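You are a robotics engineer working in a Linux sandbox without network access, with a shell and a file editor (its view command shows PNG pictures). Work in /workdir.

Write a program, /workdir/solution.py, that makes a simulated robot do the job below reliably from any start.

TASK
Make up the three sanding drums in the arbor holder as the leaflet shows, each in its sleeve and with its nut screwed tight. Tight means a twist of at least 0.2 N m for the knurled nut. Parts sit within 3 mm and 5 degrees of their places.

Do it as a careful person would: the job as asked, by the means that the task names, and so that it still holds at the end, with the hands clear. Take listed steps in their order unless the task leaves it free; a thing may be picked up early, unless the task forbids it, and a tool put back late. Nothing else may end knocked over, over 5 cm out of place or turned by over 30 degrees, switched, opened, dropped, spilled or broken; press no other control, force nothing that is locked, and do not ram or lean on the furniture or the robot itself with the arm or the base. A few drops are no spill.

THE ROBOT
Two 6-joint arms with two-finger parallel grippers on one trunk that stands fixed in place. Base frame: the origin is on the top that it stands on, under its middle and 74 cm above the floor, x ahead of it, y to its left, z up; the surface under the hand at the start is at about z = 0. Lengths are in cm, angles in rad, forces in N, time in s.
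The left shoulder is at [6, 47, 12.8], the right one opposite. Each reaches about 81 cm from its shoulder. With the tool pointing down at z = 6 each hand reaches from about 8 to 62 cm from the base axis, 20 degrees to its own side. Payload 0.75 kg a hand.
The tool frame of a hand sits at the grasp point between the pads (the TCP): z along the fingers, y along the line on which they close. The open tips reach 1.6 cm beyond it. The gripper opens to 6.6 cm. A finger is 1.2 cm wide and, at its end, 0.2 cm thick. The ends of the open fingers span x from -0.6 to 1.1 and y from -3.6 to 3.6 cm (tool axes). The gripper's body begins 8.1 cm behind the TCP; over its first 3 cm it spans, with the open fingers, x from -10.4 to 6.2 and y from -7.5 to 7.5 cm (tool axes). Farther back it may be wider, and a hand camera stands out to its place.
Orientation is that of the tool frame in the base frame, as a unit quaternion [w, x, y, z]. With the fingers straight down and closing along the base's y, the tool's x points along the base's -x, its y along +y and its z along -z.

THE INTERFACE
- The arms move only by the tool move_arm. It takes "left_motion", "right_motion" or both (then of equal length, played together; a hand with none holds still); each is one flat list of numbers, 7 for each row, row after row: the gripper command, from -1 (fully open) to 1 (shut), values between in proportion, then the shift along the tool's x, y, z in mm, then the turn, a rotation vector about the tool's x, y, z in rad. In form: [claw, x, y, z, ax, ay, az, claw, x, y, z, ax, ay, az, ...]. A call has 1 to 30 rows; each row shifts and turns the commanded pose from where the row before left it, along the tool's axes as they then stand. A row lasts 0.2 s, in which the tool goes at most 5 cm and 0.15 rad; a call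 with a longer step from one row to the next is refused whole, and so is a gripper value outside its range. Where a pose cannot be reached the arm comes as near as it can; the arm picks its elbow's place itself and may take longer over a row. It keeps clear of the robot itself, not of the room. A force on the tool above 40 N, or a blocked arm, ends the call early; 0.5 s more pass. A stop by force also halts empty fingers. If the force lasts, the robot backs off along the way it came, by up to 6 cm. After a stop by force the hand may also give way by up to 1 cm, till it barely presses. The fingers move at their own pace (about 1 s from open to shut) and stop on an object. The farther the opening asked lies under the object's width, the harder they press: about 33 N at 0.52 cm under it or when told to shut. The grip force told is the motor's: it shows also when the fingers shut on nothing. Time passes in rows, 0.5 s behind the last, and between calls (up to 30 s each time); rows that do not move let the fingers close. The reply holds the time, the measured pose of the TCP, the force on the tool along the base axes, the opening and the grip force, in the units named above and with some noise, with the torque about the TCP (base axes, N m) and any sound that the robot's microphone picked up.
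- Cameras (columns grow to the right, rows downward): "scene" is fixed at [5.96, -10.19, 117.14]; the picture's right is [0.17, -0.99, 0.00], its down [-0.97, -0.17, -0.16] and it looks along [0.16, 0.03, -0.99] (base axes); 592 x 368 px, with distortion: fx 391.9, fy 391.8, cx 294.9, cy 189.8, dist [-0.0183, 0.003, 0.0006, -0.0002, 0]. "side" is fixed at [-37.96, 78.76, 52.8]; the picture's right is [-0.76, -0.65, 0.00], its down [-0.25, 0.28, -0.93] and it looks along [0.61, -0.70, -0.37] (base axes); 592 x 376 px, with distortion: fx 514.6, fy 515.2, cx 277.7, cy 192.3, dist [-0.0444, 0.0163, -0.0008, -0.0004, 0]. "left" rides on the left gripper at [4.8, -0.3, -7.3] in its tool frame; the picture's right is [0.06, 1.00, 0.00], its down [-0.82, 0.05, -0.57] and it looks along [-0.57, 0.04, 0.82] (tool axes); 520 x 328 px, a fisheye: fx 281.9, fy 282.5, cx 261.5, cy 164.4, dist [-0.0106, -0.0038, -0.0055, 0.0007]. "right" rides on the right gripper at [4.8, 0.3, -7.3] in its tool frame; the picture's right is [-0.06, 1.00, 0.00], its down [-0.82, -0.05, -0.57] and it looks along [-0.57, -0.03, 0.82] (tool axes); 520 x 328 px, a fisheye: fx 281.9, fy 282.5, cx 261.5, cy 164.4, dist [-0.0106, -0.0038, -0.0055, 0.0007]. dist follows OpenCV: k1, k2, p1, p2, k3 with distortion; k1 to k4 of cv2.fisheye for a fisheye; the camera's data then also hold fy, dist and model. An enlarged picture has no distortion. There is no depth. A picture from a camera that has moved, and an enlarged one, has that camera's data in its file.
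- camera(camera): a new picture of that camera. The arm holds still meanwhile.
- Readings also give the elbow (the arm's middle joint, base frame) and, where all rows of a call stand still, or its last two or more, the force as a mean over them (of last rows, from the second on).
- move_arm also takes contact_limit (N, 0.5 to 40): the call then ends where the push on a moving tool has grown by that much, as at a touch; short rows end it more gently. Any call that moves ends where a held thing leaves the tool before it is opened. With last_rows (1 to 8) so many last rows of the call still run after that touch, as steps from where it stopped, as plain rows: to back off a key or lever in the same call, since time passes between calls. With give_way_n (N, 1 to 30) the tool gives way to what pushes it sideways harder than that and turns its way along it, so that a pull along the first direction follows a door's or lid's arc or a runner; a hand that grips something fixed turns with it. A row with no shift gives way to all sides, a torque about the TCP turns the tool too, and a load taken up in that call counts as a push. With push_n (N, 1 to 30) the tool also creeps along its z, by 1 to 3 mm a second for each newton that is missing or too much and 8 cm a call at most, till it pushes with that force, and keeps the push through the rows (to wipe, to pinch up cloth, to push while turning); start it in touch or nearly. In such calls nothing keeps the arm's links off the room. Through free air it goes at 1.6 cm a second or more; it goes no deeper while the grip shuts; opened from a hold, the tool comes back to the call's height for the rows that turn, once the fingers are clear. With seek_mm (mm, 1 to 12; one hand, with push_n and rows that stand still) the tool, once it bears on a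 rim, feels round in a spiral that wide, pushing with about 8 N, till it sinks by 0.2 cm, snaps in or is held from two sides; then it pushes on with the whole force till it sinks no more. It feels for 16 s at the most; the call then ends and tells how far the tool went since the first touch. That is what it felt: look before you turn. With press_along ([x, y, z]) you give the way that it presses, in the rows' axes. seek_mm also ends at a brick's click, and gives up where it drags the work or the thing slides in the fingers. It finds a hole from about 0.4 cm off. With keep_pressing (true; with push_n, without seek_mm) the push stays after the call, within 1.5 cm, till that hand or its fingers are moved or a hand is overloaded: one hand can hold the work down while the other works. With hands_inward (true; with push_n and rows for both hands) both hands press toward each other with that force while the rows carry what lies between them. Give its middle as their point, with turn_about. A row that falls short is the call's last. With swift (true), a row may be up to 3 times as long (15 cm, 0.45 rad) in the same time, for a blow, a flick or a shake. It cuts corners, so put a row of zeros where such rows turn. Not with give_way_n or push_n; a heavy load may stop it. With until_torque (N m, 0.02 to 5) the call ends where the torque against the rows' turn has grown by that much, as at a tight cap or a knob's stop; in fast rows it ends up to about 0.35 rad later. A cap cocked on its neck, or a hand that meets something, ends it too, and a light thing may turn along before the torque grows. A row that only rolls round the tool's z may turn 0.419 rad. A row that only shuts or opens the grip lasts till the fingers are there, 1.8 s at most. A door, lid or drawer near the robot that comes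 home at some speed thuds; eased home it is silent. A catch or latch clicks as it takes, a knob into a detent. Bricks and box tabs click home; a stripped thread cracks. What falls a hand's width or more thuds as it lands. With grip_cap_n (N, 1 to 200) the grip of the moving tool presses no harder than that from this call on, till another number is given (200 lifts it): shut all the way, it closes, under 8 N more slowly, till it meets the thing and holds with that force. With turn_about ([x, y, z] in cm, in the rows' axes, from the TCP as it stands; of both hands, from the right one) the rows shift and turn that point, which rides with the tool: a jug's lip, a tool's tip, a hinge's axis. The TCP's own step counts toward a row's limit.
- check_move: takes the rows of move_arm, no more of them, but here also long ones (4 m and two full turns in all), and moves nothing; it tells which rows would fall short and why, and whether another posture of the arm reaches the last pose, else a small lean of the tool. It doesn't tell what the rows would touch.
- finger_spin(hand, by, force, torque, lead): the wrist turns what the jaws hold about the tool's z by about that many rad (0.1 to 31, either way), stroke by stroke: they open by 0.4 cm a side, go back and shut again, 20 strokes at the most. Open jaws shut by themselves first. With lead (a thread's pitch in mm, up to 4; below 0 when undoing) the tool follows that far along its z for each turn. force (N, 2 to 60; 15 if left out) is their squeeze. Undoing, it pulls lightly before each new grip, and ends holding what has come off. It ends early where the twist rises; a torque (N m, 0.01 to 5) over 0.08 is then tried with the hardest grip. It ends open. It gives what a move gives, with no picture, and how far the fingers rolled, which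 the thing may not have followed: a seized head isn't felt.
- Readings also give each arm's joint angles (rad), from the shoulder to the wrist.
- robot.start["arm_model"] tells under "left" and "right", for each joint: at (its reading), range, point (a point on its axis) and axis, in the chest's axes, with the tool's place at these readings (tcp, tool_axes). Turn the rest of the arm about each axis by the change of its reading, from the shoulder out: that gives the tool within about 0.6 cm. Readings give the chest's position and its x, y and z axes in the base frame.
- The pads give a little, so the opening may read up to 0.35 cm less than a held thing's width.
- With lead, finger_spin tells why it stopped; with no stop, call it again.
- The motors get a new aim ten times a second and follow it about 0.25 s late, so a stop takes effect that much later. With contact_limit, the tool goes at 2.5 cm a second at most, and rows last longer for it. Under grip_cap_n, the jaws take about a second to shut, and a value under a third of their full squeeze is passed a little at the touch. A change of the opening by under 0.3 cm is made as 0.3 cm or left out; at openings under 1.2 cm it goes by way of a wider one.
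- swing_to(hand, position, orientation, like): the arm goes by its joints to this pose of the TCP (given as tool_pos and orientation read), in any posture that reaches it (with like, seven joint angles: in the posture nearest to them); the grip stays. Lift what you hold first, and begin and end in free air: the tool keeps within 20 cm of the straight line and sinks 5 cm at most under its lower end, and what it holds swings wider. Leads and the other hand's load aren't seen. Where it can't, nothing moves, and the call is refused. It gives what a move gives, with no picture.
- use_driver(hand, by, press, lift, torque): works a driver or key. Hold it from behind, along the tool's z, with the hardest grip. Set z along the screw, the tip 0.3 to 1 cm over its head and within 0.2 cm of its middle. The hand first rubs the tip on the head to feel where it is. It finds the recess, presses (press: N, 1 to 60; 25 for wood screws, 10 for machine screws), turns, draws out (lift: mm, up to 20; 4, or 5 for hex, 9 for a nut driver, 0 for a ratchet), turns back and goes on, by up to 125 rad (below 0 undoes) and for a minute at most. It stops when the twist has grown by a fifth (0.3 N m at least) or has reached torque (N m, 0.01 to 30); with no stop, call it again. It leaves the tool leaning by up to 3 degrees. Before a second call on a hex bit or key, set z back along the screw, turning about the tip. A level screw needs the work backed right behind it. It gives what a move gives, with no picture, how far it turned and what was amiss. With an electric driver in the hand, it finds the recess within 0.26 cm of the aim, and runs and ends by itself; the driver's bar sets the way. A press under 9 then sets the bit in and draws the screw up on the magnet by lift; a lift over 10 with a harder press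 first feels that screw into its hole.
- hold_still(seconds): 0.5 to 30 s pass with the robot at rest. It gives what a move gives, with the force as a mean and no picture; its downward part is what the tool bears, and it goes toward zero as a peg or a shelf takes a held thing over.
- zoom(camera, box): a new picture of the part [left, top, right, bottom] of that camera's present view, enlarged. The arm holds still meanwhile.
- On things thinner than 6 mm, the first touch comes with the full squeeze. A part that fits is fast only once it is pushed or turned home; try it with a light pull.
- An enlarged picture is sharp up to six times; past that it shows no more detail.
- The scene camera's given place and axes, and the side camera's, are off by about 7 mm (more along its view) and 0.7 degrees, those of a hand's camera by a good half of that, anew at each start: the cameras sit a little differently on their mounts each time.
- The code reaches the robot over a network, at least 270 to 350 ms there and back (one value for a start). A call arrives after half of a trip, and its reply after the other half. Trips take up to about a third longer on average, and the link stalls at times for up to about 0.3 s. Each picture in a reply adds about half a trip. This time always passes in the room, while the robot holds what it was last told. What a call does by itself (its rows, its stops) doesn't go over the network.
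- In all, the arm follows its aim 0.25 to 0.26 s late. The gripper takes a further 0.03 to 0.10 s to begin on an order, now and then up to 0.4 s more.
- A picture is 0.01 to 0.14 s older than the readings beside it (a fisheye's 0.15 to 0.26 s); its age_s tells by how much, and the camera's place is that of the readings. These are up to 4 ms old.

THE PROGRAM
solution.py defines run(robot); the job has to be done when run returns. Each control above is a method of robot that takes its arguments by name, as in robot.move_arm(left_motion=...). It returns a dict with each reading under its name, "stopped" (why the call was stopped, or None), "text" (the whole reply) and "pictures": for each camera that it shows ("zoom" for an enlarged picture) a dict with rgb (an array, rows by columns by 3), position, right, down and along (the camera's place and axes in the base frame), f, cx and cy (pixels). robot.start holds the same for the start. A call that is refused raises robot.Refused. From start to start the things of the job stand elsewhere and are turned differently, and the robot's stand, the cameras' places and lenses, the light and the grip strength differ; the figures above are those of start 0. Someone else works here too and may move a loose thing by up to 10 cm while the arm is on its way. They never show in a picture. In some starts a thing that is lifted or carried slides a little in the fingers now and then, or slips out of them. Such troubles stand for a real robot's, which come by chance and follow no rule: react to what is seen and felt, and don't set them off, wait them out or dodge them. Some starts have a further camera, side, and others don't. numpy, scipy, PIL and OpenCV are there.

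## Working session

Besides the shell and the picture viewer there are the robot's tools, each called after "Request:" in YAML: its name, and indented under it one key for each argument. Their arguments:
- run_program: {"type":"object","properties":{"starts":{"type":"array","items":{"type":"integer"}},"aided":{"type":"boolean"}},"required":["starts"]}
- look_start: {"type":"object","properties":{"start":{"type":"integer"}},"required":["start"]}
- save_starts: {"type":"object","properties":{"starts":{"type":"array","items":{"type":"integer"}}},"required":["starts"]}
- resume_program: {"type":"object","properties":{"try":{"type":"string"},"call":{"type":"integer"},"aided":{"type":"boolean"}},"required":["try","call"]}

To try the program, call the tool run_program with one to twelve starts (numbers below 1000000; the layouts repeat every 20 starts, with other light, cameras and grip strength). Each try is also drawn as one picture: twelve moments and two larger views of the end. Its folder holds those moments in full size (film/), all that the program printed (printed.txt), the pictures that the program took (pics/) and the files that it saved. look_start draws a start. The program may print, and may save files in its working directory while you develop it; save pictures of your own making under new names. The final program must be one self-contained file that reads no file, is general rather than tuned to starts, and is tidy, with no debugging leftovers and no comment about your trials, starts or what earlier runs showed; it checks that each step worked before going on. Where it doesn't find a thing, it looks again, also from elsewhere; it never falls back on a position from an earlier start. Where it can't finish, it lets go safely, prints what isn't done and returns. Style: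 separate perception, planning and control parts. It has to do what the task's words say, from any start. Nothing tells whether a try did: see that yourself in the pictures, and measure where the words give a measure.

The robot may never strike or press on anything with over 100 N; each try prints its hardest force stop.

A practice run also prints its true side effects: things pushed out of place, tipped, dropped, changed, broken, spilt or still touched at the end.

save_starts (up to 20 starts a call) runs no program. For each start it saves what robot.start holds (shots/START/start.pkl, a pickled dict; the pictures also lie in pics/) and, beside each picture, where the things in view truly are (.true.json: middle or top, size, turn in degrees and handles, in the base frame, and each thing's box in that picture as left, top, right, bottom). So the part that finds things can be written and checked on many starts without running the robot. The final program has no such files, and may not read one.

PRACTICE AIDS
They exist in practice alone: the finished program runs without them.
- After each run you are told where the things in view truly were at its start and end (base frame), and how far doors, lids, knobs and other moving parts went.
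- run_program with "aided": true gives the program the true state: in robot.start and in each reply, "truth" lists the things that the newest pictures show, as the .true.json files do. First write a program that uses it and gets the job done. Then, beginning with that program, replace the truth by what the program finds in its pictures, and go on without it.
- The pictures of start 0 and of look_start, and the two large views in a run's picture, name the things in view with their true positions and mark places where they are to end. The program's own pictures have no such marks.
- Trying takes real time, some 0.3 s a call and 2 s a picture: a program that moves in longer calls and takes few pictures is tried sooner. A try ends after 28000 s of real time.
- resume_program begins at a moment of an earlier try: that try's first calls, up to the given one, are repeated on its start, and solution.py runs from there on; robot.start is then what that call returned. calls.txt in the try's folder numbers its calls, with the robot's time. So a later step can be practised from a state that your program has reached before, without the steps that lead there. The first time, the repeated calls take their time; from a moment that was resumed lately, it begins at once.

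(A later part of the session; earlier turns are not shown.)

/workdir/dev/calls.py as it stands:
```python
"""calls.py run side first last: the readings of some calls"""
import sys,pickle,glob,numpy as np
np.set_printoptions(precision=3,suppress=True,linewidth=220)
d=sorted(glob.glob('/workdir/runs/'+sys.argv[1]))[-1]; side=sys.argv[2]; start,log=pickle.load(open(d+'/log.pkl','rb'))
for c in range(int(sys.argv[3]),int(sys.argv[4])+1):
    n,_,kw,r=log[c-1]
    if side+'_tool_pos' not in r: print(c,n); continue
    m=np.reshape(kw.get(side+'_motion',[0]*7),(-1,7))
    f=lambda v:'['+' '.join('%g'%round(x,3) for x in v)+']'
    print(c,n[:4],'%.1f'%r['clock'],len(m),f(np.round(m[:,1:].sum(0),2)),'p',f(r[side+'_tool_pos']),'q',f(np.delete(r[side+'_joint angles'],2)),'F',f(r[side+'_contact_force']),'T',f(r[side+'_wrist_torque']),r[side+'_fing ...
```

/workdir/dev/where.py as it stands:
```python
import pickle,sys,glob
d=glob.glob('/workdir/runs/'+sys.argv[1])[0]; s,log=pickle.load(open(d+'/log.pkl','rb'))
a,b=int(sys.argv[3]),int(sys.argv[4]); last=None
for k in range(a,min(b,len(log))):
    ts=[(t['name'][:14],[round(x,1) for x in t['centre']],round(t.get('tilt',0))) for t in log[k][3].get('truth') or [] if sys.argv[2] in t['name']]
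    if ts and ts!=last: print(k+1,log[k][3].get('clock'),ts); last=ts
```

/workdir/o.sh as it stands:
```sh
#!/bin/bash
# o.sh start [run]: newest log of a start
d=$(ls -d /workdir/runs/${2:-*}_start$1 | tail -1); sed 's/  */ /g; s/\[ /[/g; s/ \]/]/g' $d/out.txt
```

View /workdir/runs/030_start16/film.png

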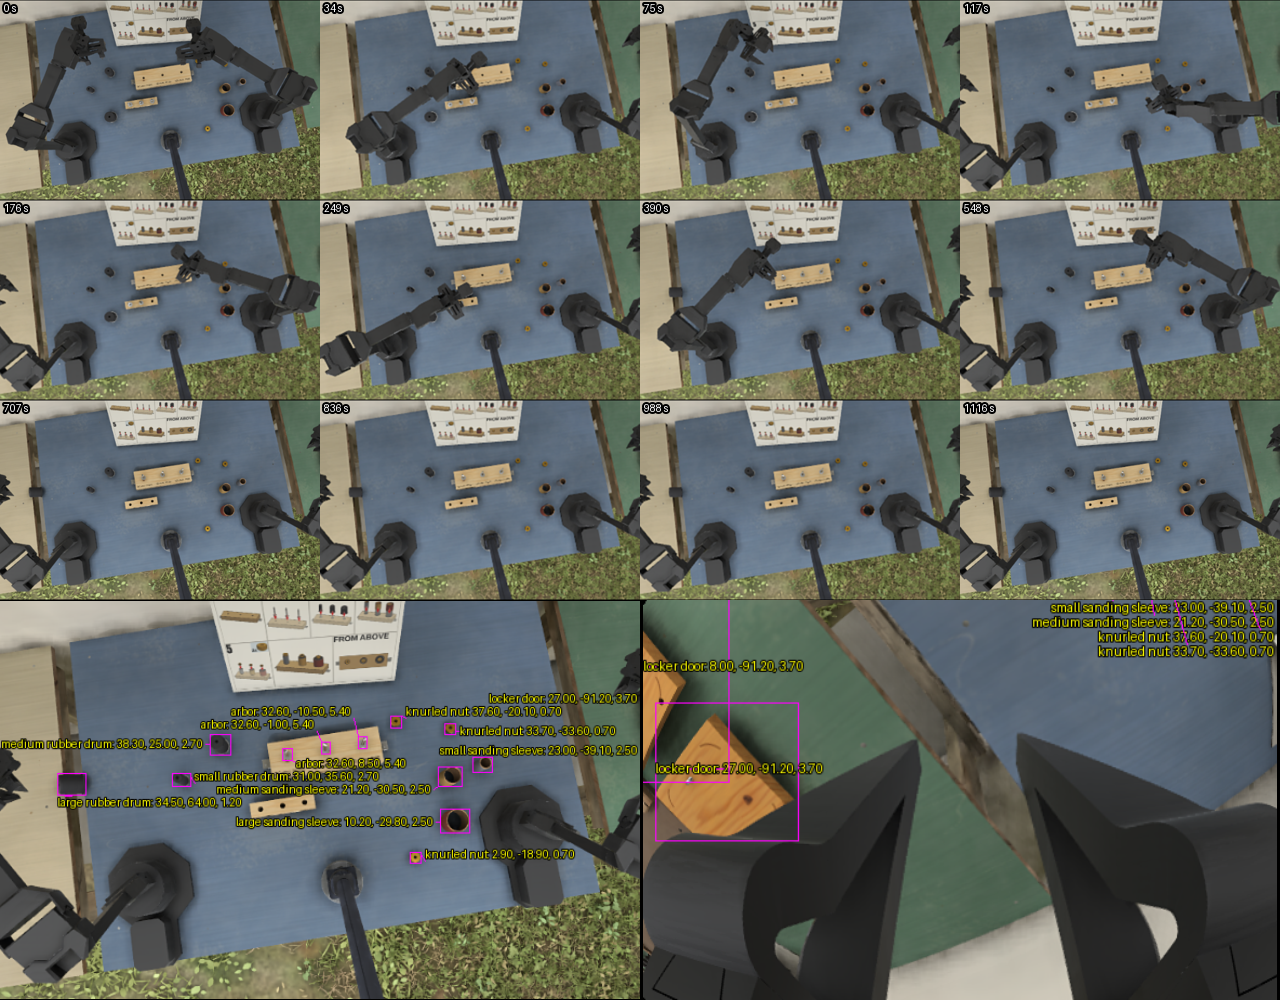

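```bash
cd /workdir && ./o.sh 41 030 | awk -F'[[ ]' '($2>=250 && $2<=286)' | cut -c1-160 | head -30; python3 dev/calls.py 030_start41 right 264 286 | cut -c1-170; python3 dev/where.py 030_start41 "large rubber" 250 290
```

```text
[250 446s] gap 4.750 width 5.000
[252 448s] hold large drum [0.95 0.34 0.28 0.02 -0.33 -0.] 411 494 0.832 gap 4.750
[254 455s] hold large drum [-0.05 -0.03 0.01 -0.03 0.05 -0.] 420 493 0.852 gap 4.750
[255 455s] holder 0.067 [-0.07 0.01 0.05 -0.01 -0.01 0.05] 60 60
[256 458s] settle 1 [0.99 -0.32 -1.43]
[257 459s] lower [0.14 -0.77 5.94] F [5.2 5. -1.2]
[258 460s] lower [0.23 0.26 3.41] F [4.5 4.4 -0.5]
[259 462s] lower [-0.23 -0.92 1.17] F [1.2 0.7 0.3]
[260 463s] lower [-0.15 -0.34 -1.59] F [-1.3 -1.5 -1.2]
[261 464s] lower [-0.38 0.1 -5.41] F [0.2 1.2 0.9]
[262 465s] lower [-0.57 -0.06 -14.82] F [0.8 0.2 0.9]
[263 466s] lower [-0.87 -0.25 -22.69] F [0.8 0.2 -0.2]
[264 468s] lower [-1.23 -0.68 -30.11] F [0.7 0.4 -0.3]
[265 470s] lower [-1.6 -0.83 -39.96] F [1.1 -0.1 1.]
[266 471s] lower [-1.81 -1.27 -47.06] F [0.9 0.1 0.8]
[267 472s] lower [-1.57 -0.8 -54.72] F [0.4 0.9 0.9]
[268 473s] lower [-1.69 -0.96 -63.23] F [1.2 0.8 0.]
[269 475s] STOPPED move_arm stopped in row 1 (right hand): the held thing left the tool; the commanded pose is now the measured one
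[275 488s] lower [-1.81 -1.02 18.82] F [0.1 1.8 0.4]
[276 489s] lower [-0.75 -0.59 14.13] F [0.5 -3.8 -0.6]
[277 490s] lower [0.24 -0.6 8.86] F [0.6 2.3 -0.6]
[278 491s] lower [0.34 -0.74 7.] F [-0.3 -1.4 -0.6]
[279 492s] lower [0.35 0.59 3.57] F [-0.3 2. 0.4]
[280 493s] lower [0.65 -0.08 1.68] F [-0.9 -1.7 1.4]
[281 494s] lower [0.68 1.15 0.18] F [-0.5 -1.8 3.]
[282 495s] lower [0.54 2.18 -1.23] F [-0.4 3.5 6.9]
[283 497s] lower [0.49 3.24 -3.71] F [-0.7 2.6 6.8]
[283 497s] TROUBLE the right arm was stopped
264 move 467.8 2 [2.29 -0.77 8.09 0 0 0] p [37.63 -10.07 11.6] q [0.841 0.323 1.532 0.061 1.052 0.054] F [0.7 0.4 -0.3] T [-0.05 -0.01 -0.03] 4.85 10.3 
265 move 469.5 2 [2.61 -0.81 8.25 0 0 0] p [37.62 -10.07 10.61] q [0.841 0.335 1.546 0.061 1.031 0.054] F [1.1 -0.1 1] T [0 0.04 -0.06] 4.92 10.0 
266 move 470.8 2 [1.79 -0.7 7.66 0 -0 0] p [37.61 -10.12 9.9] q [0.841 0.34 1.562 0.061 1.009 0.054] F [0.9 0.1 0.8] T [-0.05 0.02 -0.04] 4.92 9.3 
267 move 472.0 2 [1.8 -0.7 7.65 0 -0 0] p [37.64 -10.09 9.14] q [0.841 0.349 1.576 0.061 0.984 0.054] F [0.4 0.9 0.9] T [0 0.04 -0.01] 4.92 8.9 
268 move 473.2 2 [1.8 -0.7 7.64 0 -0 0] p [37.63 -10.11 8.29] q [0.841 0.358 1.592 0.059 0.958 0.054] F [1.2 0.8 0] T [-0.07 0.04 0.02] 4.92 8.8 
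269 move 475.0 1 [1.02 -0.29 2.79 0 0 0] p [37.79 -10.06 8.08] q [0.84 0.361 1.595 0.061 0.946 0.052] F [-0.7 0.1 -0.9] T [0.07 -0.01 -0.02] 4.95 8.9 stopped in row 1 (ri
270 camera
271 move 476.5 1 [0 0 0 0 0 0] p [37.79 -10.06 8.08] q [0.84 0.361 1.595 0.061 0.946 0.052] F [0 0.1 -0.2] T [0 0.03 0] 4.95 8.5 
272 move 480.0 13 [-24.58 8.2 -90.97 -0.01 -0.02 -0.02] p [37.66 -10.02 16.18] q [0.84 0.298 1.408 0.059 1.211 0.054] F [0.1 0.6 -4.7] T [0.07 0 0.04] 4.95 9.0 
273 swin 481.2 1 [0 0 0 0 0 0] p [37.71 -9.96 16.7] q [0.84 0.29 1.407 0.059 1.208 0.054] F [2.6 3 -1.6] T [0 0.06 0.01] 4.95 8.6 
274 move 486.2 21 [-40.07 336.92 126.19 -0.16 0.05 -0.59] p [11.04 11.45 7.43] q [1.468 0.731 0.984 0.056 1.199 0.056] F [0.2 9.5 -2.4] T [0 0.05 0.02] 4.95 8.6 
275 move 487.9 4 [7.85 -4.72 27.58 0 0.03 0.01] p [11.08 11.37 6.45] q [1.466 0.73 1.021 0.056 1.157 0.056] F [0.1 1.8 0.4] T [-0.06 -0.03 -0.03] 4.95 8.4 
276 move 488.9 1 [-1.78 -1.11 1.87 -0 -0.01 0] p [11.2 11.42 5.98] q [1.464 0.738 1.021 0.056 1.15 0.061] F [0.5 -3.8 -0.6] T [-0.05 0.03 0.04] 4.95 8.5 
277 move 490.1 2 [3.2 -1.09 5.61 0 0.01 -0] p [11.31 11.42 5.45] q [1.463 0.74 1.033 0.056 1.134 0.061] F [0.6 2.3 -0.6] T [-0.03 -0.03 -0.02] 4.95 8.5 
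278 move 491.2 1 [-1.56 0.05 2.68 -0 -0.01 -0] p [11.33 11.41 5.27] q [1.463 0.744 1.035 0.058 1.131 0.059] F [-0.3 -1.4 -0.6] T [-0.03 0 -0.05] 4.95 9.1 
279 move 492.2 1 [2.02 -0.17 3.96 0 0 -0] p [11.34 11.52 4.93] q [1.463 0.745 1.044 0.058 1.114 0.059] F [-0.3 2 0.4] T [-0.03 0.01 -0.05] 4.95 8.8 
280 move 493.2 1 [0.8 -0.02 2.38 0 0 -0] p [11.37 11.47 4.74] q [1.461 0.749 1.044 0.058 1.115 0.059] F [-0.9 -1.7 1.4] T [0.03 -0.06 -0.06] 4.95 8.2 
281 move 494.3 1 [1.09 0.04 4.04 0 -0 -0] p [11.38 11.58 4.59] q [1.461 0.75 1.044 0.059 1.108 0.058] F [-0.5 -1.8 3] T [-0.1 -0.09 -0.02] 4.95 8.6 
282 move 495.3 1 [1.97 0.02 3.27 0 0 -0] p [11.37 11.65 4.46] q [1.461 0.752 1.049 0.059 1.096 0.058] F [-0.4 3.5 6.9] T [-0.14 -0.03 0.02] 4.95 7.9 
283 move 496.9 1 [-0.62 -0.21 2.92 -0 -0.01 0] p [11.38 11.73 4.22] q [1.461 0.752 1.059 0.061 1.08 0.056] F [-0.7 2.6 6.8] T [-0.1 -0.04 -0.02] 4.92 9.1 
284 move 497.9 1 [-7.66 3.74 -15.31 -0 -0.04 -0] p [11.37 11.73 4.23] q [1.461 0.75 1.059 0.061 1.08 0.056] F [0.6 2.8 -0.5] T [0.04 -0.06 -0.04] 4.92 8.6 
285 move 499.2 1 [0 0 0 0 0 0] p [11.38 11.75 4.13] q [1.461 0.75 1.063 0.061 1.072 0.056] F [0.5 6.6 -0.7] T [-0.05 0.03 -0.02] 6.6 0.0 
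286 move 503.2 16 [-28.93 9.58 -105.06 -0.01 -0.02 -0.02] p [11.21 11.55 14.37] q [1.463 0.693 0.824 0.059 1.368 0.058] F [-0.6 0.4 -2.4] T [0.05 0 0] 6.6 0.1 
251 448.2 [('large rubber d', [11.6, 10.8, 5.6], 0)]
253 455.0 [('large rubber d', [37.8, -10.4, 14.3], 0)]
256 458.1 [('large rubber d', [37.8, -10.5, 14.1], 0)]
257 459.3 [('large rubber d', [37.6, -10.6, 13.3], 0)]
258 460.3 [('large rubber d', [37.6, -10.5, 13.0], 0)]
259 461.8 [('large rubber d', [37.6, -10.6, 12.8], 0)]
260 462.8 [('large rubber d', [37.6, -10.5, 12.5], 0)]
261 464.0 [('large rubber d', [37.6, -10.5, 12.2], 0)]
262 465.3 [('large rubber d', [37.6, -10.5, 11.2], 0)]
263 466.5 [('large rubber d', [37.5, -10.5, 10.5], 0)]
264 467.8 [('large rubber d', [37.5, -10.6, 9.7], 0)]
265 469.5 [('large rubber d', [37.5, -10.6, 8.7], 0)]
266 470.8 [('large rubber d', [37.4, -10.6, 8.0], 0)]
267 472.0 [('large rubber d', [37.5, -10.6, 7.2], 1)]
268 473.2 [('large rubber d', [37.5, -10.6, 6.4], 1)]
269 475.0 [('large rubber d', [37.5, -10.6, 6.2], 1)]
272 480.0 [('large rubber d', [37.5, -10.7, 14.3], 2)]
273 481.2 [('large rubber d', [37.6, -10.6, 14.8], 3)]
274 486.2 [('large rubber d', [11.4, 10.6, 5.5], 2)]
275 487.9 [('large rubber d', [11.4, 10.6, 4.5], 3)]
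276 488.9 [('large rubber d', [11.5, 10.6, 4.0], 2)]
277 490.1 [('large rubber d', [11.6, 10.6, 3.5], 3)]
278 491.2 [('large rubber d', [11.6, 10.6, 3.3], 3)]
279 492.2 [('large rubber d', [11.6, 10.7, 3.0], 3)]
280 493.2 [('large rubber d', [11.6, 10.6, 2.8], 2)]
281 494.3 [('large rubber d', [11.6, 10.7, 2.7], 0)]
282 495.3 [('large rubber d', [11.6, 10.8, 2.7], 0)]
285 499.2 [('large rubber d', [11.6, 10.7, 2.7], 0)]
```

```bash
cd /workdir && ./o.sh 51 030 | awk -F'[[ ]' '($2>=212 && $2<=236)' | cut -c1-160 | head -30; python3 dev/calls.py 030_start51 left 226 234 | cut -c1-170;  ./o.sh 42 030 | awk -F'[[ ]' '($2>=408 && $2<=480)' | grep -v settle| cut -c1-140 | head -64
```

```text
[212 381s] lower [-0.32 -0.03 3.63] F [2.6 -6.7 -0.2]
[213 382s] lower [-0.28 0.18 0.93] F [4.1 -6.7 -0.2]
[214 383s] lower [1.23 0.72 -2.25] F [4.3 -5.3 0.7]
[215 385s] lower [0.82 0.15 -3.27] F [1.7 -1. 0.9]
[216 386s] lower [1.37 0.07 -4.94] F [-0.6 1.1 1.5]
[217 387s] lower [1.55 -0.2 -11.85] F [-0.4 0. 0.6]
[218 389s] lower [1.56 -0.77 -17.83] F [-1. 1.9 3.2]
[219 390s] lower [1. 0.07 -26.62] F [0.2 -0.1 0.8]
[220 391s] lower [1.14 -0.16 -36.68] F [-0.4 -1.1 0.3]
[221 392s] lower [0.77 0.25 -45.55] F [0.4 -0.7 1.4]
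[222 394s] lower [0.64 0.68 -53.83] F [0.7 -1.4 1.1]
[223 395s] lower [0.88 0.09 -61.62] F [0.7 -0.3 1.1]
[224 396s] lower [1.06 -0.01 -64.54] F [0.5 -1. 1.1]
[225 397s] lower [1.5 -0.43 -65.43] F [-0.4 0.5 6.]
[226 398s] lower [1.99 -1.51 -65.52] F [-0.6 0.9 8.2]
[227 399s] lower [2.2 -1.9 -66.34] F [-0.6 1. 8.9]
[228 400s] lower [2.65 -2.44 -67.42] F [-0.2 -0.2 8.8]
[229 401s] lower [2.79 -2.61 -67.82] F [-0.9 1.8 9.]
[230 401s] hold medium drum [-2.72 0.19 2.79 0.34 2.93 -0.] 286 345 0.829 gap 3.740
[230 401s] left -0.009
[231 404s] STOPPED move_arm stopped in row 1 (left hand): the force on the tool passed its limit at 40 N (the readings are from after the stop); the commanded p
[234 408s] seated medium drum [-0.21 -0.37 0.04 -0.07 0.04 -0.] 374 414
[234 408s] ===== small drum small left 0.200 0.165
226 move 398.1 1 [0.88 0.06 2.32 -0 -0 -0] p [37.58 -1.13 7.59] q [0.984 0.588 1.26 0.019 0.93 -0.016] F [-0.6 0.9 8.2] T [0.08 0.06 0.01] 3.74 9.7 
227 move 399.2 1 [0.89 0.06 2.31 -0 -0 -0] p [37.6 -1.15 7.51] q [0.984 0.588 1.264 0.021 0.922 -0.016] F [-0.6 1 8.9] T [0.11 0.06 0.01] 3.74 9.8 
228 move 400.2 1 [0.9 0.06 2.3 -0 -0 -0] p [37.64 -1.19 7.4] q [0.984 0.588 1.269 0.021 0.913 -0.016] F [-0.2 -0.2 8.8] T [0.08 0.09 0.06] 3.77 10.8 
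229 move 401.2 1 [0.9 0.06 2.3 -0 -0 -0] p [37.65 -1.2 7.36] q [0.984 0.588 1.271 0.021 0.909 -0.016] F [-0.9 1.8 9] T [0.1 0.11 0.04] 3.74 10.4 
230 zoom
231 move 404.1 1 [-12.06 -1.38 -16.47 0 -0.04 0.01] p [37.47 -1.13 7.35] q [0.983 0.586 1.271 0.031 0.918 -0.016] F [1.9 -0.1 0.4] T [0.08 -0.11 -0.05] 3.71 8.5 stopped i
232 move 405.4 1 [0 0 0 0 0 0] p [37.3 -1.21 7.37] q [0.986 0.588 1.271 0.035 0.922 -0.016] F [-1.3 2.7 0.4] T [-0.06 -0.04 0.01] 5.6 0.0 
233 move 408.4 10 [-25.62 -1.9 -60.87 0 -0.02 0] p [37.15 -1.28 12.6] q [0.988 0.548 1.157 0.033 1.079 -0.007] F [0.8 -1.8 -2.8] T [0.03 -0.02 0] 5.6 0.2 
234 zoom
[409 692s] hold nut [0.38 0.39 -1.33 0.01 0.11 0.] 161 167 0.964 gap 2.470
[411 697s] hold nut [-0.08 0.02 0.13 0.04 0.02 0.] 158 167 0.946 gap 2.470
[412 697s] holder 0.068 [-0. -0.04 0.04 -0. -0. 0.03] 62 69
[416 704s] lower [-0.36 -1.74 2.12] F [4.5 10.3 1.5]
[417 705s] lower [-0.44 -2.28 -0.42] F [5.2 10.7 1.4]
[418 706s] lower [-0.01 -1.51 -0.32] F [3.5 8.9 3.2]
[419 708s] lower [0.52 0.03 -0.38] F [1.3 4.7 6.6]
[420 709s] lower [0.81 0.57 -0.38] F [0.2 3.4 7.7]
[421 709s] hold nut [-0.17 0.02 0.23 0.02 0.33 0.] 160 167 0.958 gap 2.470
[421 709s] left 0.465
[421 709s] MISSED 0.465
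[425 714s] hold nut [0.1 0.01 -0.11 0.1 -0.21 -0.] 157 167 0.940 gap 2.470
[426 714s] holder 0.068 [-0.06 0.18 0.11 0.01 0.01 0.03] 64 68
[428 719s] lower [0.02 -1.61 0.74] F [1.3 -0.2 -1.]
[429 720s] lower [-0.39 -1.26 -0.44] F [3.4 7.5 4.]
[430 721s] lower [-0.33 -1. -0.45] F [2.7 6.9 6.8]
[431 722s] lower [0.3 0.22 -0.63] F [2.3 6.4 9.2]
[432 722s] hold nut [-0.09 -0.01 0.13 -0. 0.01 0.] 160 167 0.958 gap 2.470
[432 722s] left 0.431
[432 722s] MISSED 0.431
[436 727s] hold nut [0.11 0.03 -0. 0. -0.3 -0.] 156 167 0.934 gap 2.470
[437 727s] holder 0.068 [0.09 0.2 0.13 0.01 0.01 0.02] 63 70
[442 735s] lower [0.97 -0.62 8.8] F [4.3 10.3 0.7]
[443 737s] lower [1.17 -0.97 5.11] F [4. 10.8 1.4]
[444 738s] lower [0.67 -1.87 -0.24] F [0.5 1. -0.6]
[445 739s] lower [1.09 -0.95 -0.21] F [2.9 6.4 8.4]
[446 741s] lower [1.17 0.09 -0.37] F [1.8 4.9 10.]
[447 741s] hold nut [-0.15 0.01 0.08 0.06 0.24 0.] 161 167 0.964 gap 2.470
[447 741s] left 0.450
[447 741s] MISSED 0.450
[451 746s] hold nut [0.04 -0. -0.07 0.01 -0.05 -0.] 156 167 0.934 gap 2.470
[452 746s] holder 0.067 [0.18 0.03 0.1 0.01 0.01 -0.] 60 69
[456 752s] lower [-0.08 1.45 6.84] F [4.3 9.9 1.2]
[457 754s] lower [-0.88 -1.25 4.57] F [-1.6 -1.6 -1.5]
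[458 755s] lower [0.02 1.03 1.03] F [0.1 2.1 0.2]
[459 756s] lower [0.15 1.24 -0.35] F [2.8 7. 6.3]
[460 757s] lower [0.24 2.22 -0.31] F [1.4 4.2 10.4]
[461 757s] hold nut [-0.24 0.03 0.16 0.05 1.17 0.] 161 167 0.964 gap 2.470
[461 757s] left 0.464
[461 757s] MISSED 0.464
[465 762s] hold nut [0.07 0. -0.07 0.05 -0.17 0.] 159 168 0.946 gap 2.470
[466 762s] holder 0.067 [-0.02 0.07 0.07 0.01 0. 0.01] 59 66
[467 765s] lower [-1.58 -0.58 7.05] F [4.9 9.8 0.9]
[468 767s] lower [-1.59 -1.57 2.37] F [0.1 2.8 -0.5]
[469 768s] lower [-1.46 -1.23 2.35] F [-0.9 -3.5 -0.7]
[470 769s] lower [-0.31 1.38 -0.27] F [0.6 4.3 0.9]
[471 770s] lower [-0.31 -0.64 -4.88] F [1.7 2.9 3.1]
[472 772s] lower [0.02 -0.08 -5.17] F [0.3 -0.1 5.]
[473 773s] lower [0.12 -0.08 -5.17] F [-0.2 -2. 6.8]
[474 774s] lower [0.51 0.88 -5.32] F [1.3 2.9 12.5]
[475 774s] hold nut [-0.36 -0.03 0.09 0.03 1.88 -0.] 162 168 0.964 gap 2.470
[475 774s] left -0.044
```

```bash
cd /workdir && ls && wc -l src/*.py && cat src/a_base.py src/b_shapes.py
```

```text
build.py
cases
dev
mont.py
o.sh
pics
runs
shots
solution.py
src
src_028
src_030
src_old1
src_old2
start0
sum.sh
   132 src/a_base.py
   371 src/b_shapes.py
   286 src/c_vision.py
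   143 src/d_arm.py
   194 src/e_survey.py
   317 src/f_plan.py
   246 src/g_hand.py
   539 src/h_job.py
  2228 total
"""Makes up three sanding drums in the arbor holder: arbors, drums, sleeves, nuts.

Lengths are in cm and angles in rad.  The world frame is the base frame as the scene camera
sees it; each arm is calibrated against the holder, which is screwed to the table.
"""
import itertools
import math
from contextlib import suppress
from dataclasses import dataclass, field, replace

import cv2
import numpy as np
from scipy.optimize import least_squares
from scipy.spatial import ConvexHull
from scipy.spatial.transform import Rotation

# ======================================================================================
# Geometry
# ======================================================================================

UP = np.array([0.0, 0.0, 1.0])
SIDES = ('left', 'right')


def rot_x(angle):
    c, s = math.cos(angle), math.sin(angle)
    return np.array([[1, 0, 0], [0, c, -s], [0, s, c]])


def rot_y(angle):
    c, s = math.cos(angle), math.sin(angle)
    return np.array([[c, 0, s], [0, 1, 0], [-s, 0, c]])


def rot_z(angle):
    c, s = math.cos(angle), math.sin(angle)
    return np.array([[c, -s, 0], [s, c, 0], [0, 0, 1]])


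def from_rotvec(vector):
    return cv2.Rodrigues(np.array(vector, float))[0]


def to_rotvec(matrix):
    return Rotation.from_matrix(matrix).as_rotvec()


def unit(vectors):
    return vectors / (np.linalg.norm(vectors, axis=-1, keepdims=True) + 1e-12)


def wrap(angle, period=2 * math.pi):
    return (angle + period / 2) % period - period / 2


def span(half_width, step):
    """Evenly spaced values from -half_width to half_width, zero among them."""
    count = int(round(half_width / step))
    return np.arange(-count, count + 1) * step


class Pose:
    """A rigid transform: position p and axes R."""

    def __init__(self, p=(0, 0, 0), R=None):
        self.p = np.array(p, float)
        self.R = np.eye(3) if R is None else R

    def __matmul__(self, other):
        return Pose(self.p + self.R @ other.p, self.R @ other.R)

    def inverse(self):
        return Pose(-self.p @ self.R, self.R.T)

    def outer(self, points):
        """Points of this frame, given in the parent frame."""
        return np.asarray(points, float) @ self.R.T + self.p

    def inner(self, points):
        """Points of the parent frame, given in this frame."""
        return (np.asarray(points, float) - self.p) @ self.R

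    def shifted(self, shift):
        return Pose(self.p + shift, self.R)

    def raised(self, height):
        return self.shifted(UP * height)

    def nudged(self, step):
        """Moved by a shift and a rotation vector, both along its own axes."""
        return self @ Pose(step[:3], from_rotvec(step[3:]))

    def step_to(self, other):
        """The nudge that leads to another pose."""
        return np.r_[self.inner(other.p), to_rotvec(self.R.T @ other.R)]

    def towards(self, other, share):
        return self.nudged(self.step_to(other) * share)

    @property
    def yaw(self):
        return math.atan2(-self.R[0, 1], self.R[1, 1])

    @property
    def tilt(self):
        return math.acos(min(1.0, max(-1.0, self.R[2, 2])))


class Trouble(Exception):
    """A step did not work out."""


class Impasse(Exception):
    """The job can't go on."""


def flat_pose(x, y, z=0.0, yaw=0.0):
    return Pose((x, y, z), rot_z(yaw))


def turned_to(pose, yaw):
    """The same place and axis, turned about that axis till its y lies as that of a level frame at this yaw."""
    axis = pose.R[:, 2]
    x = unit(np.cross(rot_z(yaw)[:, 1], axis))
    return Pose(pose.p, np.array([x, np.cross(axis, x), axis]).T)


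def hand_down(yaw, pitch=0.0):
    """Tool axes with the fingers down; a pitch leans the fingers away from the camera's side."""
    return rot_z(yaw) @ np.diag([-1.0, 1.0, -1.0]) @ rot_y(-pitch)


# ======================================================================================
# Shapes of the things
# ======================================================================================

ANY_EDGE, WOOD_EDGE, HOLE_EDGE = range(3)


@dataclass
class Outline:
    """Sample points on the edges of a shape, with the way along and out of each edge."""
    points: np.ndarray
    along: np.ndarray
    outward: np.ndarray
    cue: np.ndarray
    group: np.ndarray

    def __getitem__(self, keep):
        return Outline(self.points[keep], self.along[keep], self.outward[keep], self.cue[keep],
                       self.group[keep])


def join(outlines):
    """One outline from several; each keeps a group number of its own."""
    return Outline(*(np.concatenate([getattr(o, name) for o in outlines])
                     for name in ('points', 'along', 'outward', 'cue')),
                   np.concatenate([np.full(len(o.cue), k) for k, o in enumerate(outlines)]))


def line_edge(start, end, outward, spacing, cue=ANY_EDGE, trim=0.0):
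    start, end = np.array(start, float), np.array(end, float)
    count = max(2, int(np.linalg.norm(end - start) / spacing))
    share = trim + (1 - 2 * trim) * (np.arange(count) + 0.5) / count
    return Outline(start + share[:, None] * (end - start), np.tile(unit(end - start), (count, 1)),
                   np.tile(np.array(outward, float), (count, 1)), np.full(count, cue),
                   np.zeros(count, int))


def ring_edge(radius, height, spacing, cue=ANY_EDGE):
    count = max(16, int(2 * math.pi * radius / spacing))
    angle = np.arange(count) * 2 * math.pi / count
    out = np.c_[np.cos(angle), np.sin(angle), np.zeros(count)]
    return Outline(out * radius + UP * height, np.cross(UP, out), out, np.full(count, cue),
                   np.zeros(count, int))


def hexagon(apothem, height, turn=0.0):
    """Corners of a hexagon; unturned, a corner lies on the x axis."""
    angle = turn + np.arange(7) * math.pi / 3
    radius = apothem / math.cos(math.pi / 6)
    return np.c_[radius * np.cos(angle), radius * np.sin(angle), np.full(7, height)]


class Block:
    """A wooden block, perhaps with hexagonal holes in its top."""

    def __init__(self, low, high, holes=(), apothem=0.0):
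        self.low, self.high = np.array(low, float), np.array(high, float)
        self.holes, self.apothem = holes, apothem
        self.spacing = 0.25

    def outline(self, eye):
        edges = []
        for axis, sides in itertools.product(range(3), itertools.product((0, 1), repeat=2)):
            start, outward, facing = self.low.copy(), np.zeros(3), []
            for other, side in zip([k for k in range(3) if k != axis], sides):
                start[other] = (self.low, self.high)[side][other]
                outward[other] = 2 * side - 1
                facing.append((eye[other] - start[other]) * outward[other] > 0)
            if facing[0] != facing[1]:
                end = start.copy()
                end[axis] = self.high[axis]
                edges.append(line_edge(start, end, outward, self.spacing, WOOD_EDGE))
        for y in self.holes:
            corners = hexagon(self.apothem, 0.0)
            for a, b in zip(corners[:-1], corners[1:]):
                centre = np.array([0, y, self.high[2]])
                edges.append(line_edge(centre + a, centre + b, a + b, 0.2, HOLE_EDGE, 0.15))
        return join(edges)

    def hides(self, eye, points, margin):
        corners = np.array(list(itertools.product(*zip(self.low, self.high))))
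        return Hull(corners).hides(eye, points, margin)

    def distance(self, points):
        beyond = np.maximum(self.low - points, points - self.high)
        return np.linalg.norm(np.maximum(beyond, 0), axis=-1) + np.minimum(beyond.max(-1), 0)


class Turned:
    """A solid of revolution about z, with its foot at z = 0.

    profile: (height, radius) from the foot up; bore: the radius of a hole through it;
    rings: the (height, radius) of edges that show; under: of those that show from below alone;
    walls: (from, to, radius) of outlines that show; roughness: how wavy its edges are.
    """

    def __init__(self, profile, bore=-1.0, rings=(), under=(), walls=(), spacing=0.1, roughness=0.0):
        self.heights, self.radii = np.array(profile, float).T
        self.bore, self.rings, self.under, self.walls = bore, rings, under, walls
        self.spacing, self.roughness = spacing, roughness
        self.height, self.radius = self.heights[-1], self.radii.max()
        self.middle = UP * self.height / 2
        self.surface = np.array([rot_z(k * math.pi / 4) @ (r, 0, z) for k in range(8) for z, r in profile])

    def resting(self, tilt):
        """The pose in which it rests on z = 0 at a tilt, with its middle over the origin."""
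        pose = Pose(R=rot_y(tilt)) @ Pose(-self.middle)
        return pose.raised(-pose.outer(self.surface)[:, 2].min())

    def lying(self):
        return min((self.resting(math.pi / 2 + slope) for slope in span(0.15, 0.005)),
                   key=lambda pose: pose.outer(self.middle)[2])

    def outline(self, eye):
        rings = [*self.rings, *(ring for ring in self.under if eye[2] < ring[0])]
        outline = join([ring_edge(radius, height, self.spacing) for height, radius in rings] + self.straight_edges(eye))
        return outline[~self.hides(eye, outline.points)]

    def straight_edges(self, eye):
        edges, bearing, away = [], math.atan2(eye[1], eye[0]), math.hypot(eye[0], eye[1])
        for (low, high, radius), side in itertools.product(self.walls, (-1, 1)):
            if away > radius * 1.05:
                out = rot_z(bearing + side * math.acos(radius / away))[:, 0]
                edges.append(line_edge(out * radius + UP * low, out * radius + UP * high, out,
                                       self.spacing))
        return edges

    def hides(self, eye, points, margin=-0.02):
        """Which of the points lie behind the solid, seen from the eye."""
        way = unit(eye - points)
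        middle = np.maximum(np.sum((self.middle - points) * way, axis=1), 0)
        extent = math.hypot(self.height / 2, self.radius) + max(0.3, margin)
        first = np.maximum(middle - extent, 0.05)[:, None]
        travel = first + np.linspace(0, 1, 90) ** 1.5 * ((middle + extent)[:, None] - first)
        probes = points[:, None] + travel[..., None] * way[:, None]
        z, r = probes[..., 2], np.hypot(probes[..., 0], probes[..., 1])
        return np.any((z > -margin) & (z < self.height + margin) & (r > self.bore - margin)
                      & (r < np.interp(z, self.heights, self.radii) + margin), axis=1)

    def distance(self, points):
        radial = np.hypot(points[..., 0], points[..., 1]) - self.radius
        axial = np.maximum(-points[..., 2], points[..., 2] - self.height)
        return (np.hypot(np.maximum(radial, 0), np.maximum(axial, 0))
                + np.minimum(np.maximum(radial, axial), 0))


class Squashed:
    """A soft turned part, pressed oval along its y to this share of its width."""

    def __init__(self, shape, share):
        self.shape, self.height, self.roughness = shape, shape.height, shape.roughness
        self.scale = np.array([1.0, share, 1.0])

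    def outline(self, eye):
        outline = self.shape.outline(eye / self.scale)
        outline.points *= self.scale
        outline.along *= self.scale
        return outline


class Shank:
    """The hexagonal foot of an arbor, which alone shows how the arbor is turned."""

    @staticmethod
    def outline(eye):
        corners, edges = hexagon(SHANK_APOTHEM, SHANK_BEVEL), []
        normals = unit((corners[:-1] + corners[1:]) * (1, 1, 0))
        facing = normals @ eye > SHANK_APOTHEM
        for k, corner in enumerate(corners[:-1]):
            if facing[k] or facing[k - 1]:
                edges.append(line_edge(corner, corner + UP * (SHANK - SHANK_BEVEL), corner * (1, 1, 0), 0.06))
            if facing[k]:
                edges.append(line_edge(corner, corners[k + 1], normals[k], 0.025, trim=0.1))
        outline = join(edges)
        return outline[~ARBOR.hides(eye, outline.points, 0.03)]


class Hull:
    """The convex hull of some points."""

    def __init__(self, points):
        faces = ConvexHull(points).equations
        self.normals, self.offsets = faces[:, :3], faces[:, 3]

    def hides(self, eye, points, margin):
        start = points @ self.normals.T + self.offsets - margin
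        change = (eye - points) @ self.normals.T
        crossing = -start / np.where(np.abs(change) < 1e-9, 1e-9, change)
        entry = np.where(change < 0, crossing, 0).max(axis=1)
        return np.maximum(entry, 0) < np.where(change >= 0, crossing, 1).min(axis=1)


KINDS = ('arbor', 'drum', 'sleeve', 'nut')
SIZES = ('small', 'medium', 'large')
HOLDER_TOP = 3.16
HOLES = dict(zip(SIZES, (9.5, 0.0, -9.5)))
HOLDER = Block((-5.1, -14, 0.06), (3.9, 14, HOLDER_TOP), tuple(HOLES.values()), 0.522)
RACK = Block((-1.8, -8, 0), (1.8, 8, 2.8))
RACK_SLOTS = [Pose((0, y, 0.4)) for y in (5.5, 0.0, -5.5)]
LEAFLET = Block((0, -21, 0), (8, 21, 29.8))
LEAFLET_LEAN = 0.47

SHANK, SHANK_APOTHEM, SHANK_BEVEL = 2.4, 0.5, 0.2
COLLAR_TOP, ARBOR_HEIGHT, SHAFT_RADIUS = 2.7, 9.2, 0.4
DRUM_HEIGHT, FLANGE, SLEEVE_HEIGHT, NUT_HEIGHT = 5.3, 0.2, 5.0, 1.4
DRUM_RADII = dict(zip(SIZES, (1.25, 1.9, 2.5)))


def drum_shape(radius):
    flange, shoulder, top, bore = radius + 0.245, DRUM_HEIGHT - 0.3, radius - 0.2, 0.44
    return Turned([(0, flange), (FLANGE, flange), (FLANGE, radius), (shoulder, radius), (DRUM_HEIGHT, top)], bore,
                  [(FLANGE, flange), (FLANGE, radius), (shoulder, radius), (DRUM_HEIGHT, top), (DRUM_HEIGHT, bore)],
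                  [(0, flange), (0, bore)], [(FLANGE, shoulder, radius)], 0.1)


def sleeve_shape(radius):
    inner, outer = radius + 0.04, radius + 0.247
    return Turned([(0, outer), (SLEEVE_HEIGHT, outer)], inner,
                  [(0, outer), (SLEEVE_HEIGHT, outer), (SLEEVE_HEIGHT, inner)],
                  [(0, inner)], [(0, SLEEVE_HEIGHT, outer)], 0.12)


ARBOR = Turned([(0, 0.4), (SHANK_BEVEL, 0.48), (SHANK, 0.48), (SHANK, 1.1), (2.66, 1.1), (2.66, SHAFT_RADIUS),
                (8.92, SHAFT_RADIUS), (9.04, 0.31), (ARBOR_HEIGHT, 0.3)], -1.0,
               [(2.67, 1.095), (COLLAR_TOP, SHAFT_RADIUS), (7.757, SHAFT_RADIUS), (ARBOR_HEIGHT, 0.3)],
               [(SHANK, 1.095)], [(COLLAR_TOP, 8.9, SHAFT_RADIUS)], 0.05)
DRUMS = {size: drum_shape(radius) for size, radius in DRUM_RADII.items()}
SLEEVES = {size: sleeve_shape(radius) for size, radius in DRUM_RADII.items()}
NUT = Turned([(0, 0.95), (0.4, 0.95), (0.4, 1.3), (1.33, 1.3), (NUT_HEIGHT, 1.23)], 0.435,
             [(0, 0.95), (0.4, 1.31), (NUT_HEIGHT, 1.23), (NUT_HEIGHT, 0.435)],
             [(0, 0.435), (0.4, 0.95)], [(0.4, 1.3, 1.31)], 0.07, 0.08)
CORES = {SLEEVES[size]: DRUMS[size] for size in SIZES}

# How far a part goes in or on, from where it meets what takes it; a nut, till it rests on its thread.
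LEAD_IN = {'arbor': SHANK, 'drum': ARBOR_HEIGHT - COLLAR_TOP, 'sleeve': DRUM_HEIGHT - FLANGE, 'nut': 0.48}
THREAD_START, THREAD_LEAD = 0.72, 0.125
SEAT_PLAY = 0.25

MAST = (Turned([(0, 5.2), (5, 5.2)]), Turned([(0, 4.2), (70, 4.2)]))
ARM_BASE = Turned([(0, 10), (9, 10)])

# The gripper in its tool frame.  A finger, by sections: z, x from, x to, inner face, outer face.
FULL_GAP, FINGERTIPS = 6.6, (0.28, 0, 1.2)
FINGER = np.array([(1.6, -0.2, 0.8, 0, 0.2), (0, -0.5, 1.1, 0.08, 0.9), (-1.5, -0.8, 1.5, 0.16, 1.6),
                   (-4, -1.6, 2.3, 0.35, 2.8), (-6.4, -2.6, 2.6, 0.8, 2.8), (-8.1, -2.6, 2.6, 0.8, 2.8)])
GRIPPER_BLOCKS = [((-2.6, -7.5, -11.5), (2.6, 7.5, -8.1)), ((-10.4, -2.8, -15.5), (-2.6, 2.8, -9)),
                  ((2.6, -1.6, -10.5), (6.2, 1.6, -7)), ((-3.5, -3.5, -23), (3.5, 3.5, -11.5))]


def finger_points(gap, side, sections=FINGER):
    return np.array([(x, side * (gap / 2 + y), z) for z, x0, x1, y0, y1 in sections
                     for x in (x0, x1) for y in (y0, y1)])


def block_points(low, high, spacing=1.8):
    """Points all over the faces of a box."""
    ticks = [np.linspace(a, b, int((b - a) / spacing) + 2) for a, b in zip(low, high)]
    points = np.stack(np.meshgrid(*ticks), axis=-1).reshape(-1, 3)
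    return points[np.any(np.isclose(points, low) | np.isclose(points, high), axis=1)]


@dataclass(eq=False)
class Part:
    """A part of the sets; the pose is that of the middle of its foot, or None while it is missing."""
    kind: str
    size: str
    shape: Turned
    pose: Pose = None
    fitted: bool = False
    tight: bool = False
    last_place: tuple = (0.0, 0.0, 0.0)
    mishaps: list = field(default_factory=list)

    def __str__(self):
        return f'{self.size} {self.kind}'.strip()

    @property
    def fallen(self):
        return self.pose is not None and self.pose.tilt > 0.5

    def lose(self, place):
        self.pose, self.last_place, self.fitted = None, place, False
        if self.kind in ('arbor', 'nut'):
            self.size = ''


@dataclass
class Berth:
    """A place for a part: its pose there, how deep it goes in or on, and the set that it then belongs to."""
    pose: Pose
    depth: float = 0.0
    size: str = ''

    def height_of(self, pose):
        return self.pose.inner(pose.p)[2]

    def has(self, pose):
        """Whether a part at this pose is in the berth."""
        return np.linalg.norm(self.pose.inner(pose.p)[:2]) < 0.5 and -1.0 < self.height_of(pose) < SEAT_PLAY + 0.1


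class Bench:
    """What is known to stand on the table."""

    def __init__(self):
        self.furniture, self.mast, self.slots = {}, Pose(), []
        self.parts = [part for size in SIZES for part in (
            Part('arbor', '', ARBOR), Part('drum', size, DRUMS[size]),
            Part('sleeve', size, SLEEVES[size]), Part('nut', '', NUT))]

    @property
    def holder(self):
        return self.furniture[HOLDER]

    def furnish(self, holder, rack, leaflet):
        """Takes in the furniture; the arbors are expected in the rack."""
        self.furniture = {HOLDER: holder, RACK: rack, LEAFLET: leaflet}
        self.slots = [Berth(rack @ slot, SHANK) for slot in RACK_SLOTS]
        for arbor, slot in zip([part for part in self.parts if part.kind == 'arbor'], self.slots):
            arbor.pose = slot.pose

    def note(self, part, pose):
        """Takes in where a part was seen; one that is on its seat is fitted."""
        for berth in self.berths(part):
            if berth.has(pose) and berth.size:
                part.size, part.fitted, part.mishaps = berth.size, True, []
            elif berth.has(pose):
                berth.pose = Pose(pose.p)
        part.pose = pose

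    def missing(self):
        return [part for part in self.parts if part.pose is None]

    def solids(self, without=()):
        return (list(self.furniture.items()) + [(shape, self.mast) for shape in MAST]
                + [(part.shape, part.pose) for part in self.parts if part.pose and part not in without])

    def clearance(self, points, without=()):
        """How far points are from all that stands on the table."""
        return np.min([shape.distance(pose.inner(points)) for shape, pose in self.solids(without)], axis=0)

    def depth_of(self, part):
        """How far a part must be lifted to come out of, or off, what it stands in or on."""
        heights = np.arange(0, 9, 0.1)
        return heights[np.argmax(self.clearance(part.pose.p + heights[:, None] * UP, [part]) > 0)]

    def stack(self, size):
        return {part.kind: part for part in self.parts if part.fitted and part.size == size}

    def lacking(self, kind):
        """The sizes whose sets still lack this kind of part."""
        return [size for size in SIZES if kind not in self.stack(size)]

    def seat(self, kind, size):
        """Where a part of the set of this size belongs."""
        if kind == 'arbor':
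            return self.holder @ Pose((0, HOLES[size], HOLDER_TOP - SHANK))
        height = {'drum': 0.0, 'sleeve': FLANGE, 'nut': DRUM_HEIGHT}[kind]
        return self.stack(size)['arbor'].pose @ Pose(UP * (COLLAR_TOP + height))

    def berth(self, kind, size):
        return Berth(self.seat(kind, size).raised(THREAD_START if kind == 'nut' else 0.0), LEAD_IN[kind], size)

    def free_slots(self, part):
        return [slot for slot in self.slots
                if part.kind == 'arbor' and self.clearance(slot.pose.p + UP * 6, [part]) > 1]

    def berths(self, part):
        """All places off the table that are ready for a part."""
        return self.free_slots(part) + [self.berth(part.kind, size) for size in SIZES if part.size in ('', size)
                                        and len(self.stack(size)) == KINDS.index(part.kind)]
```

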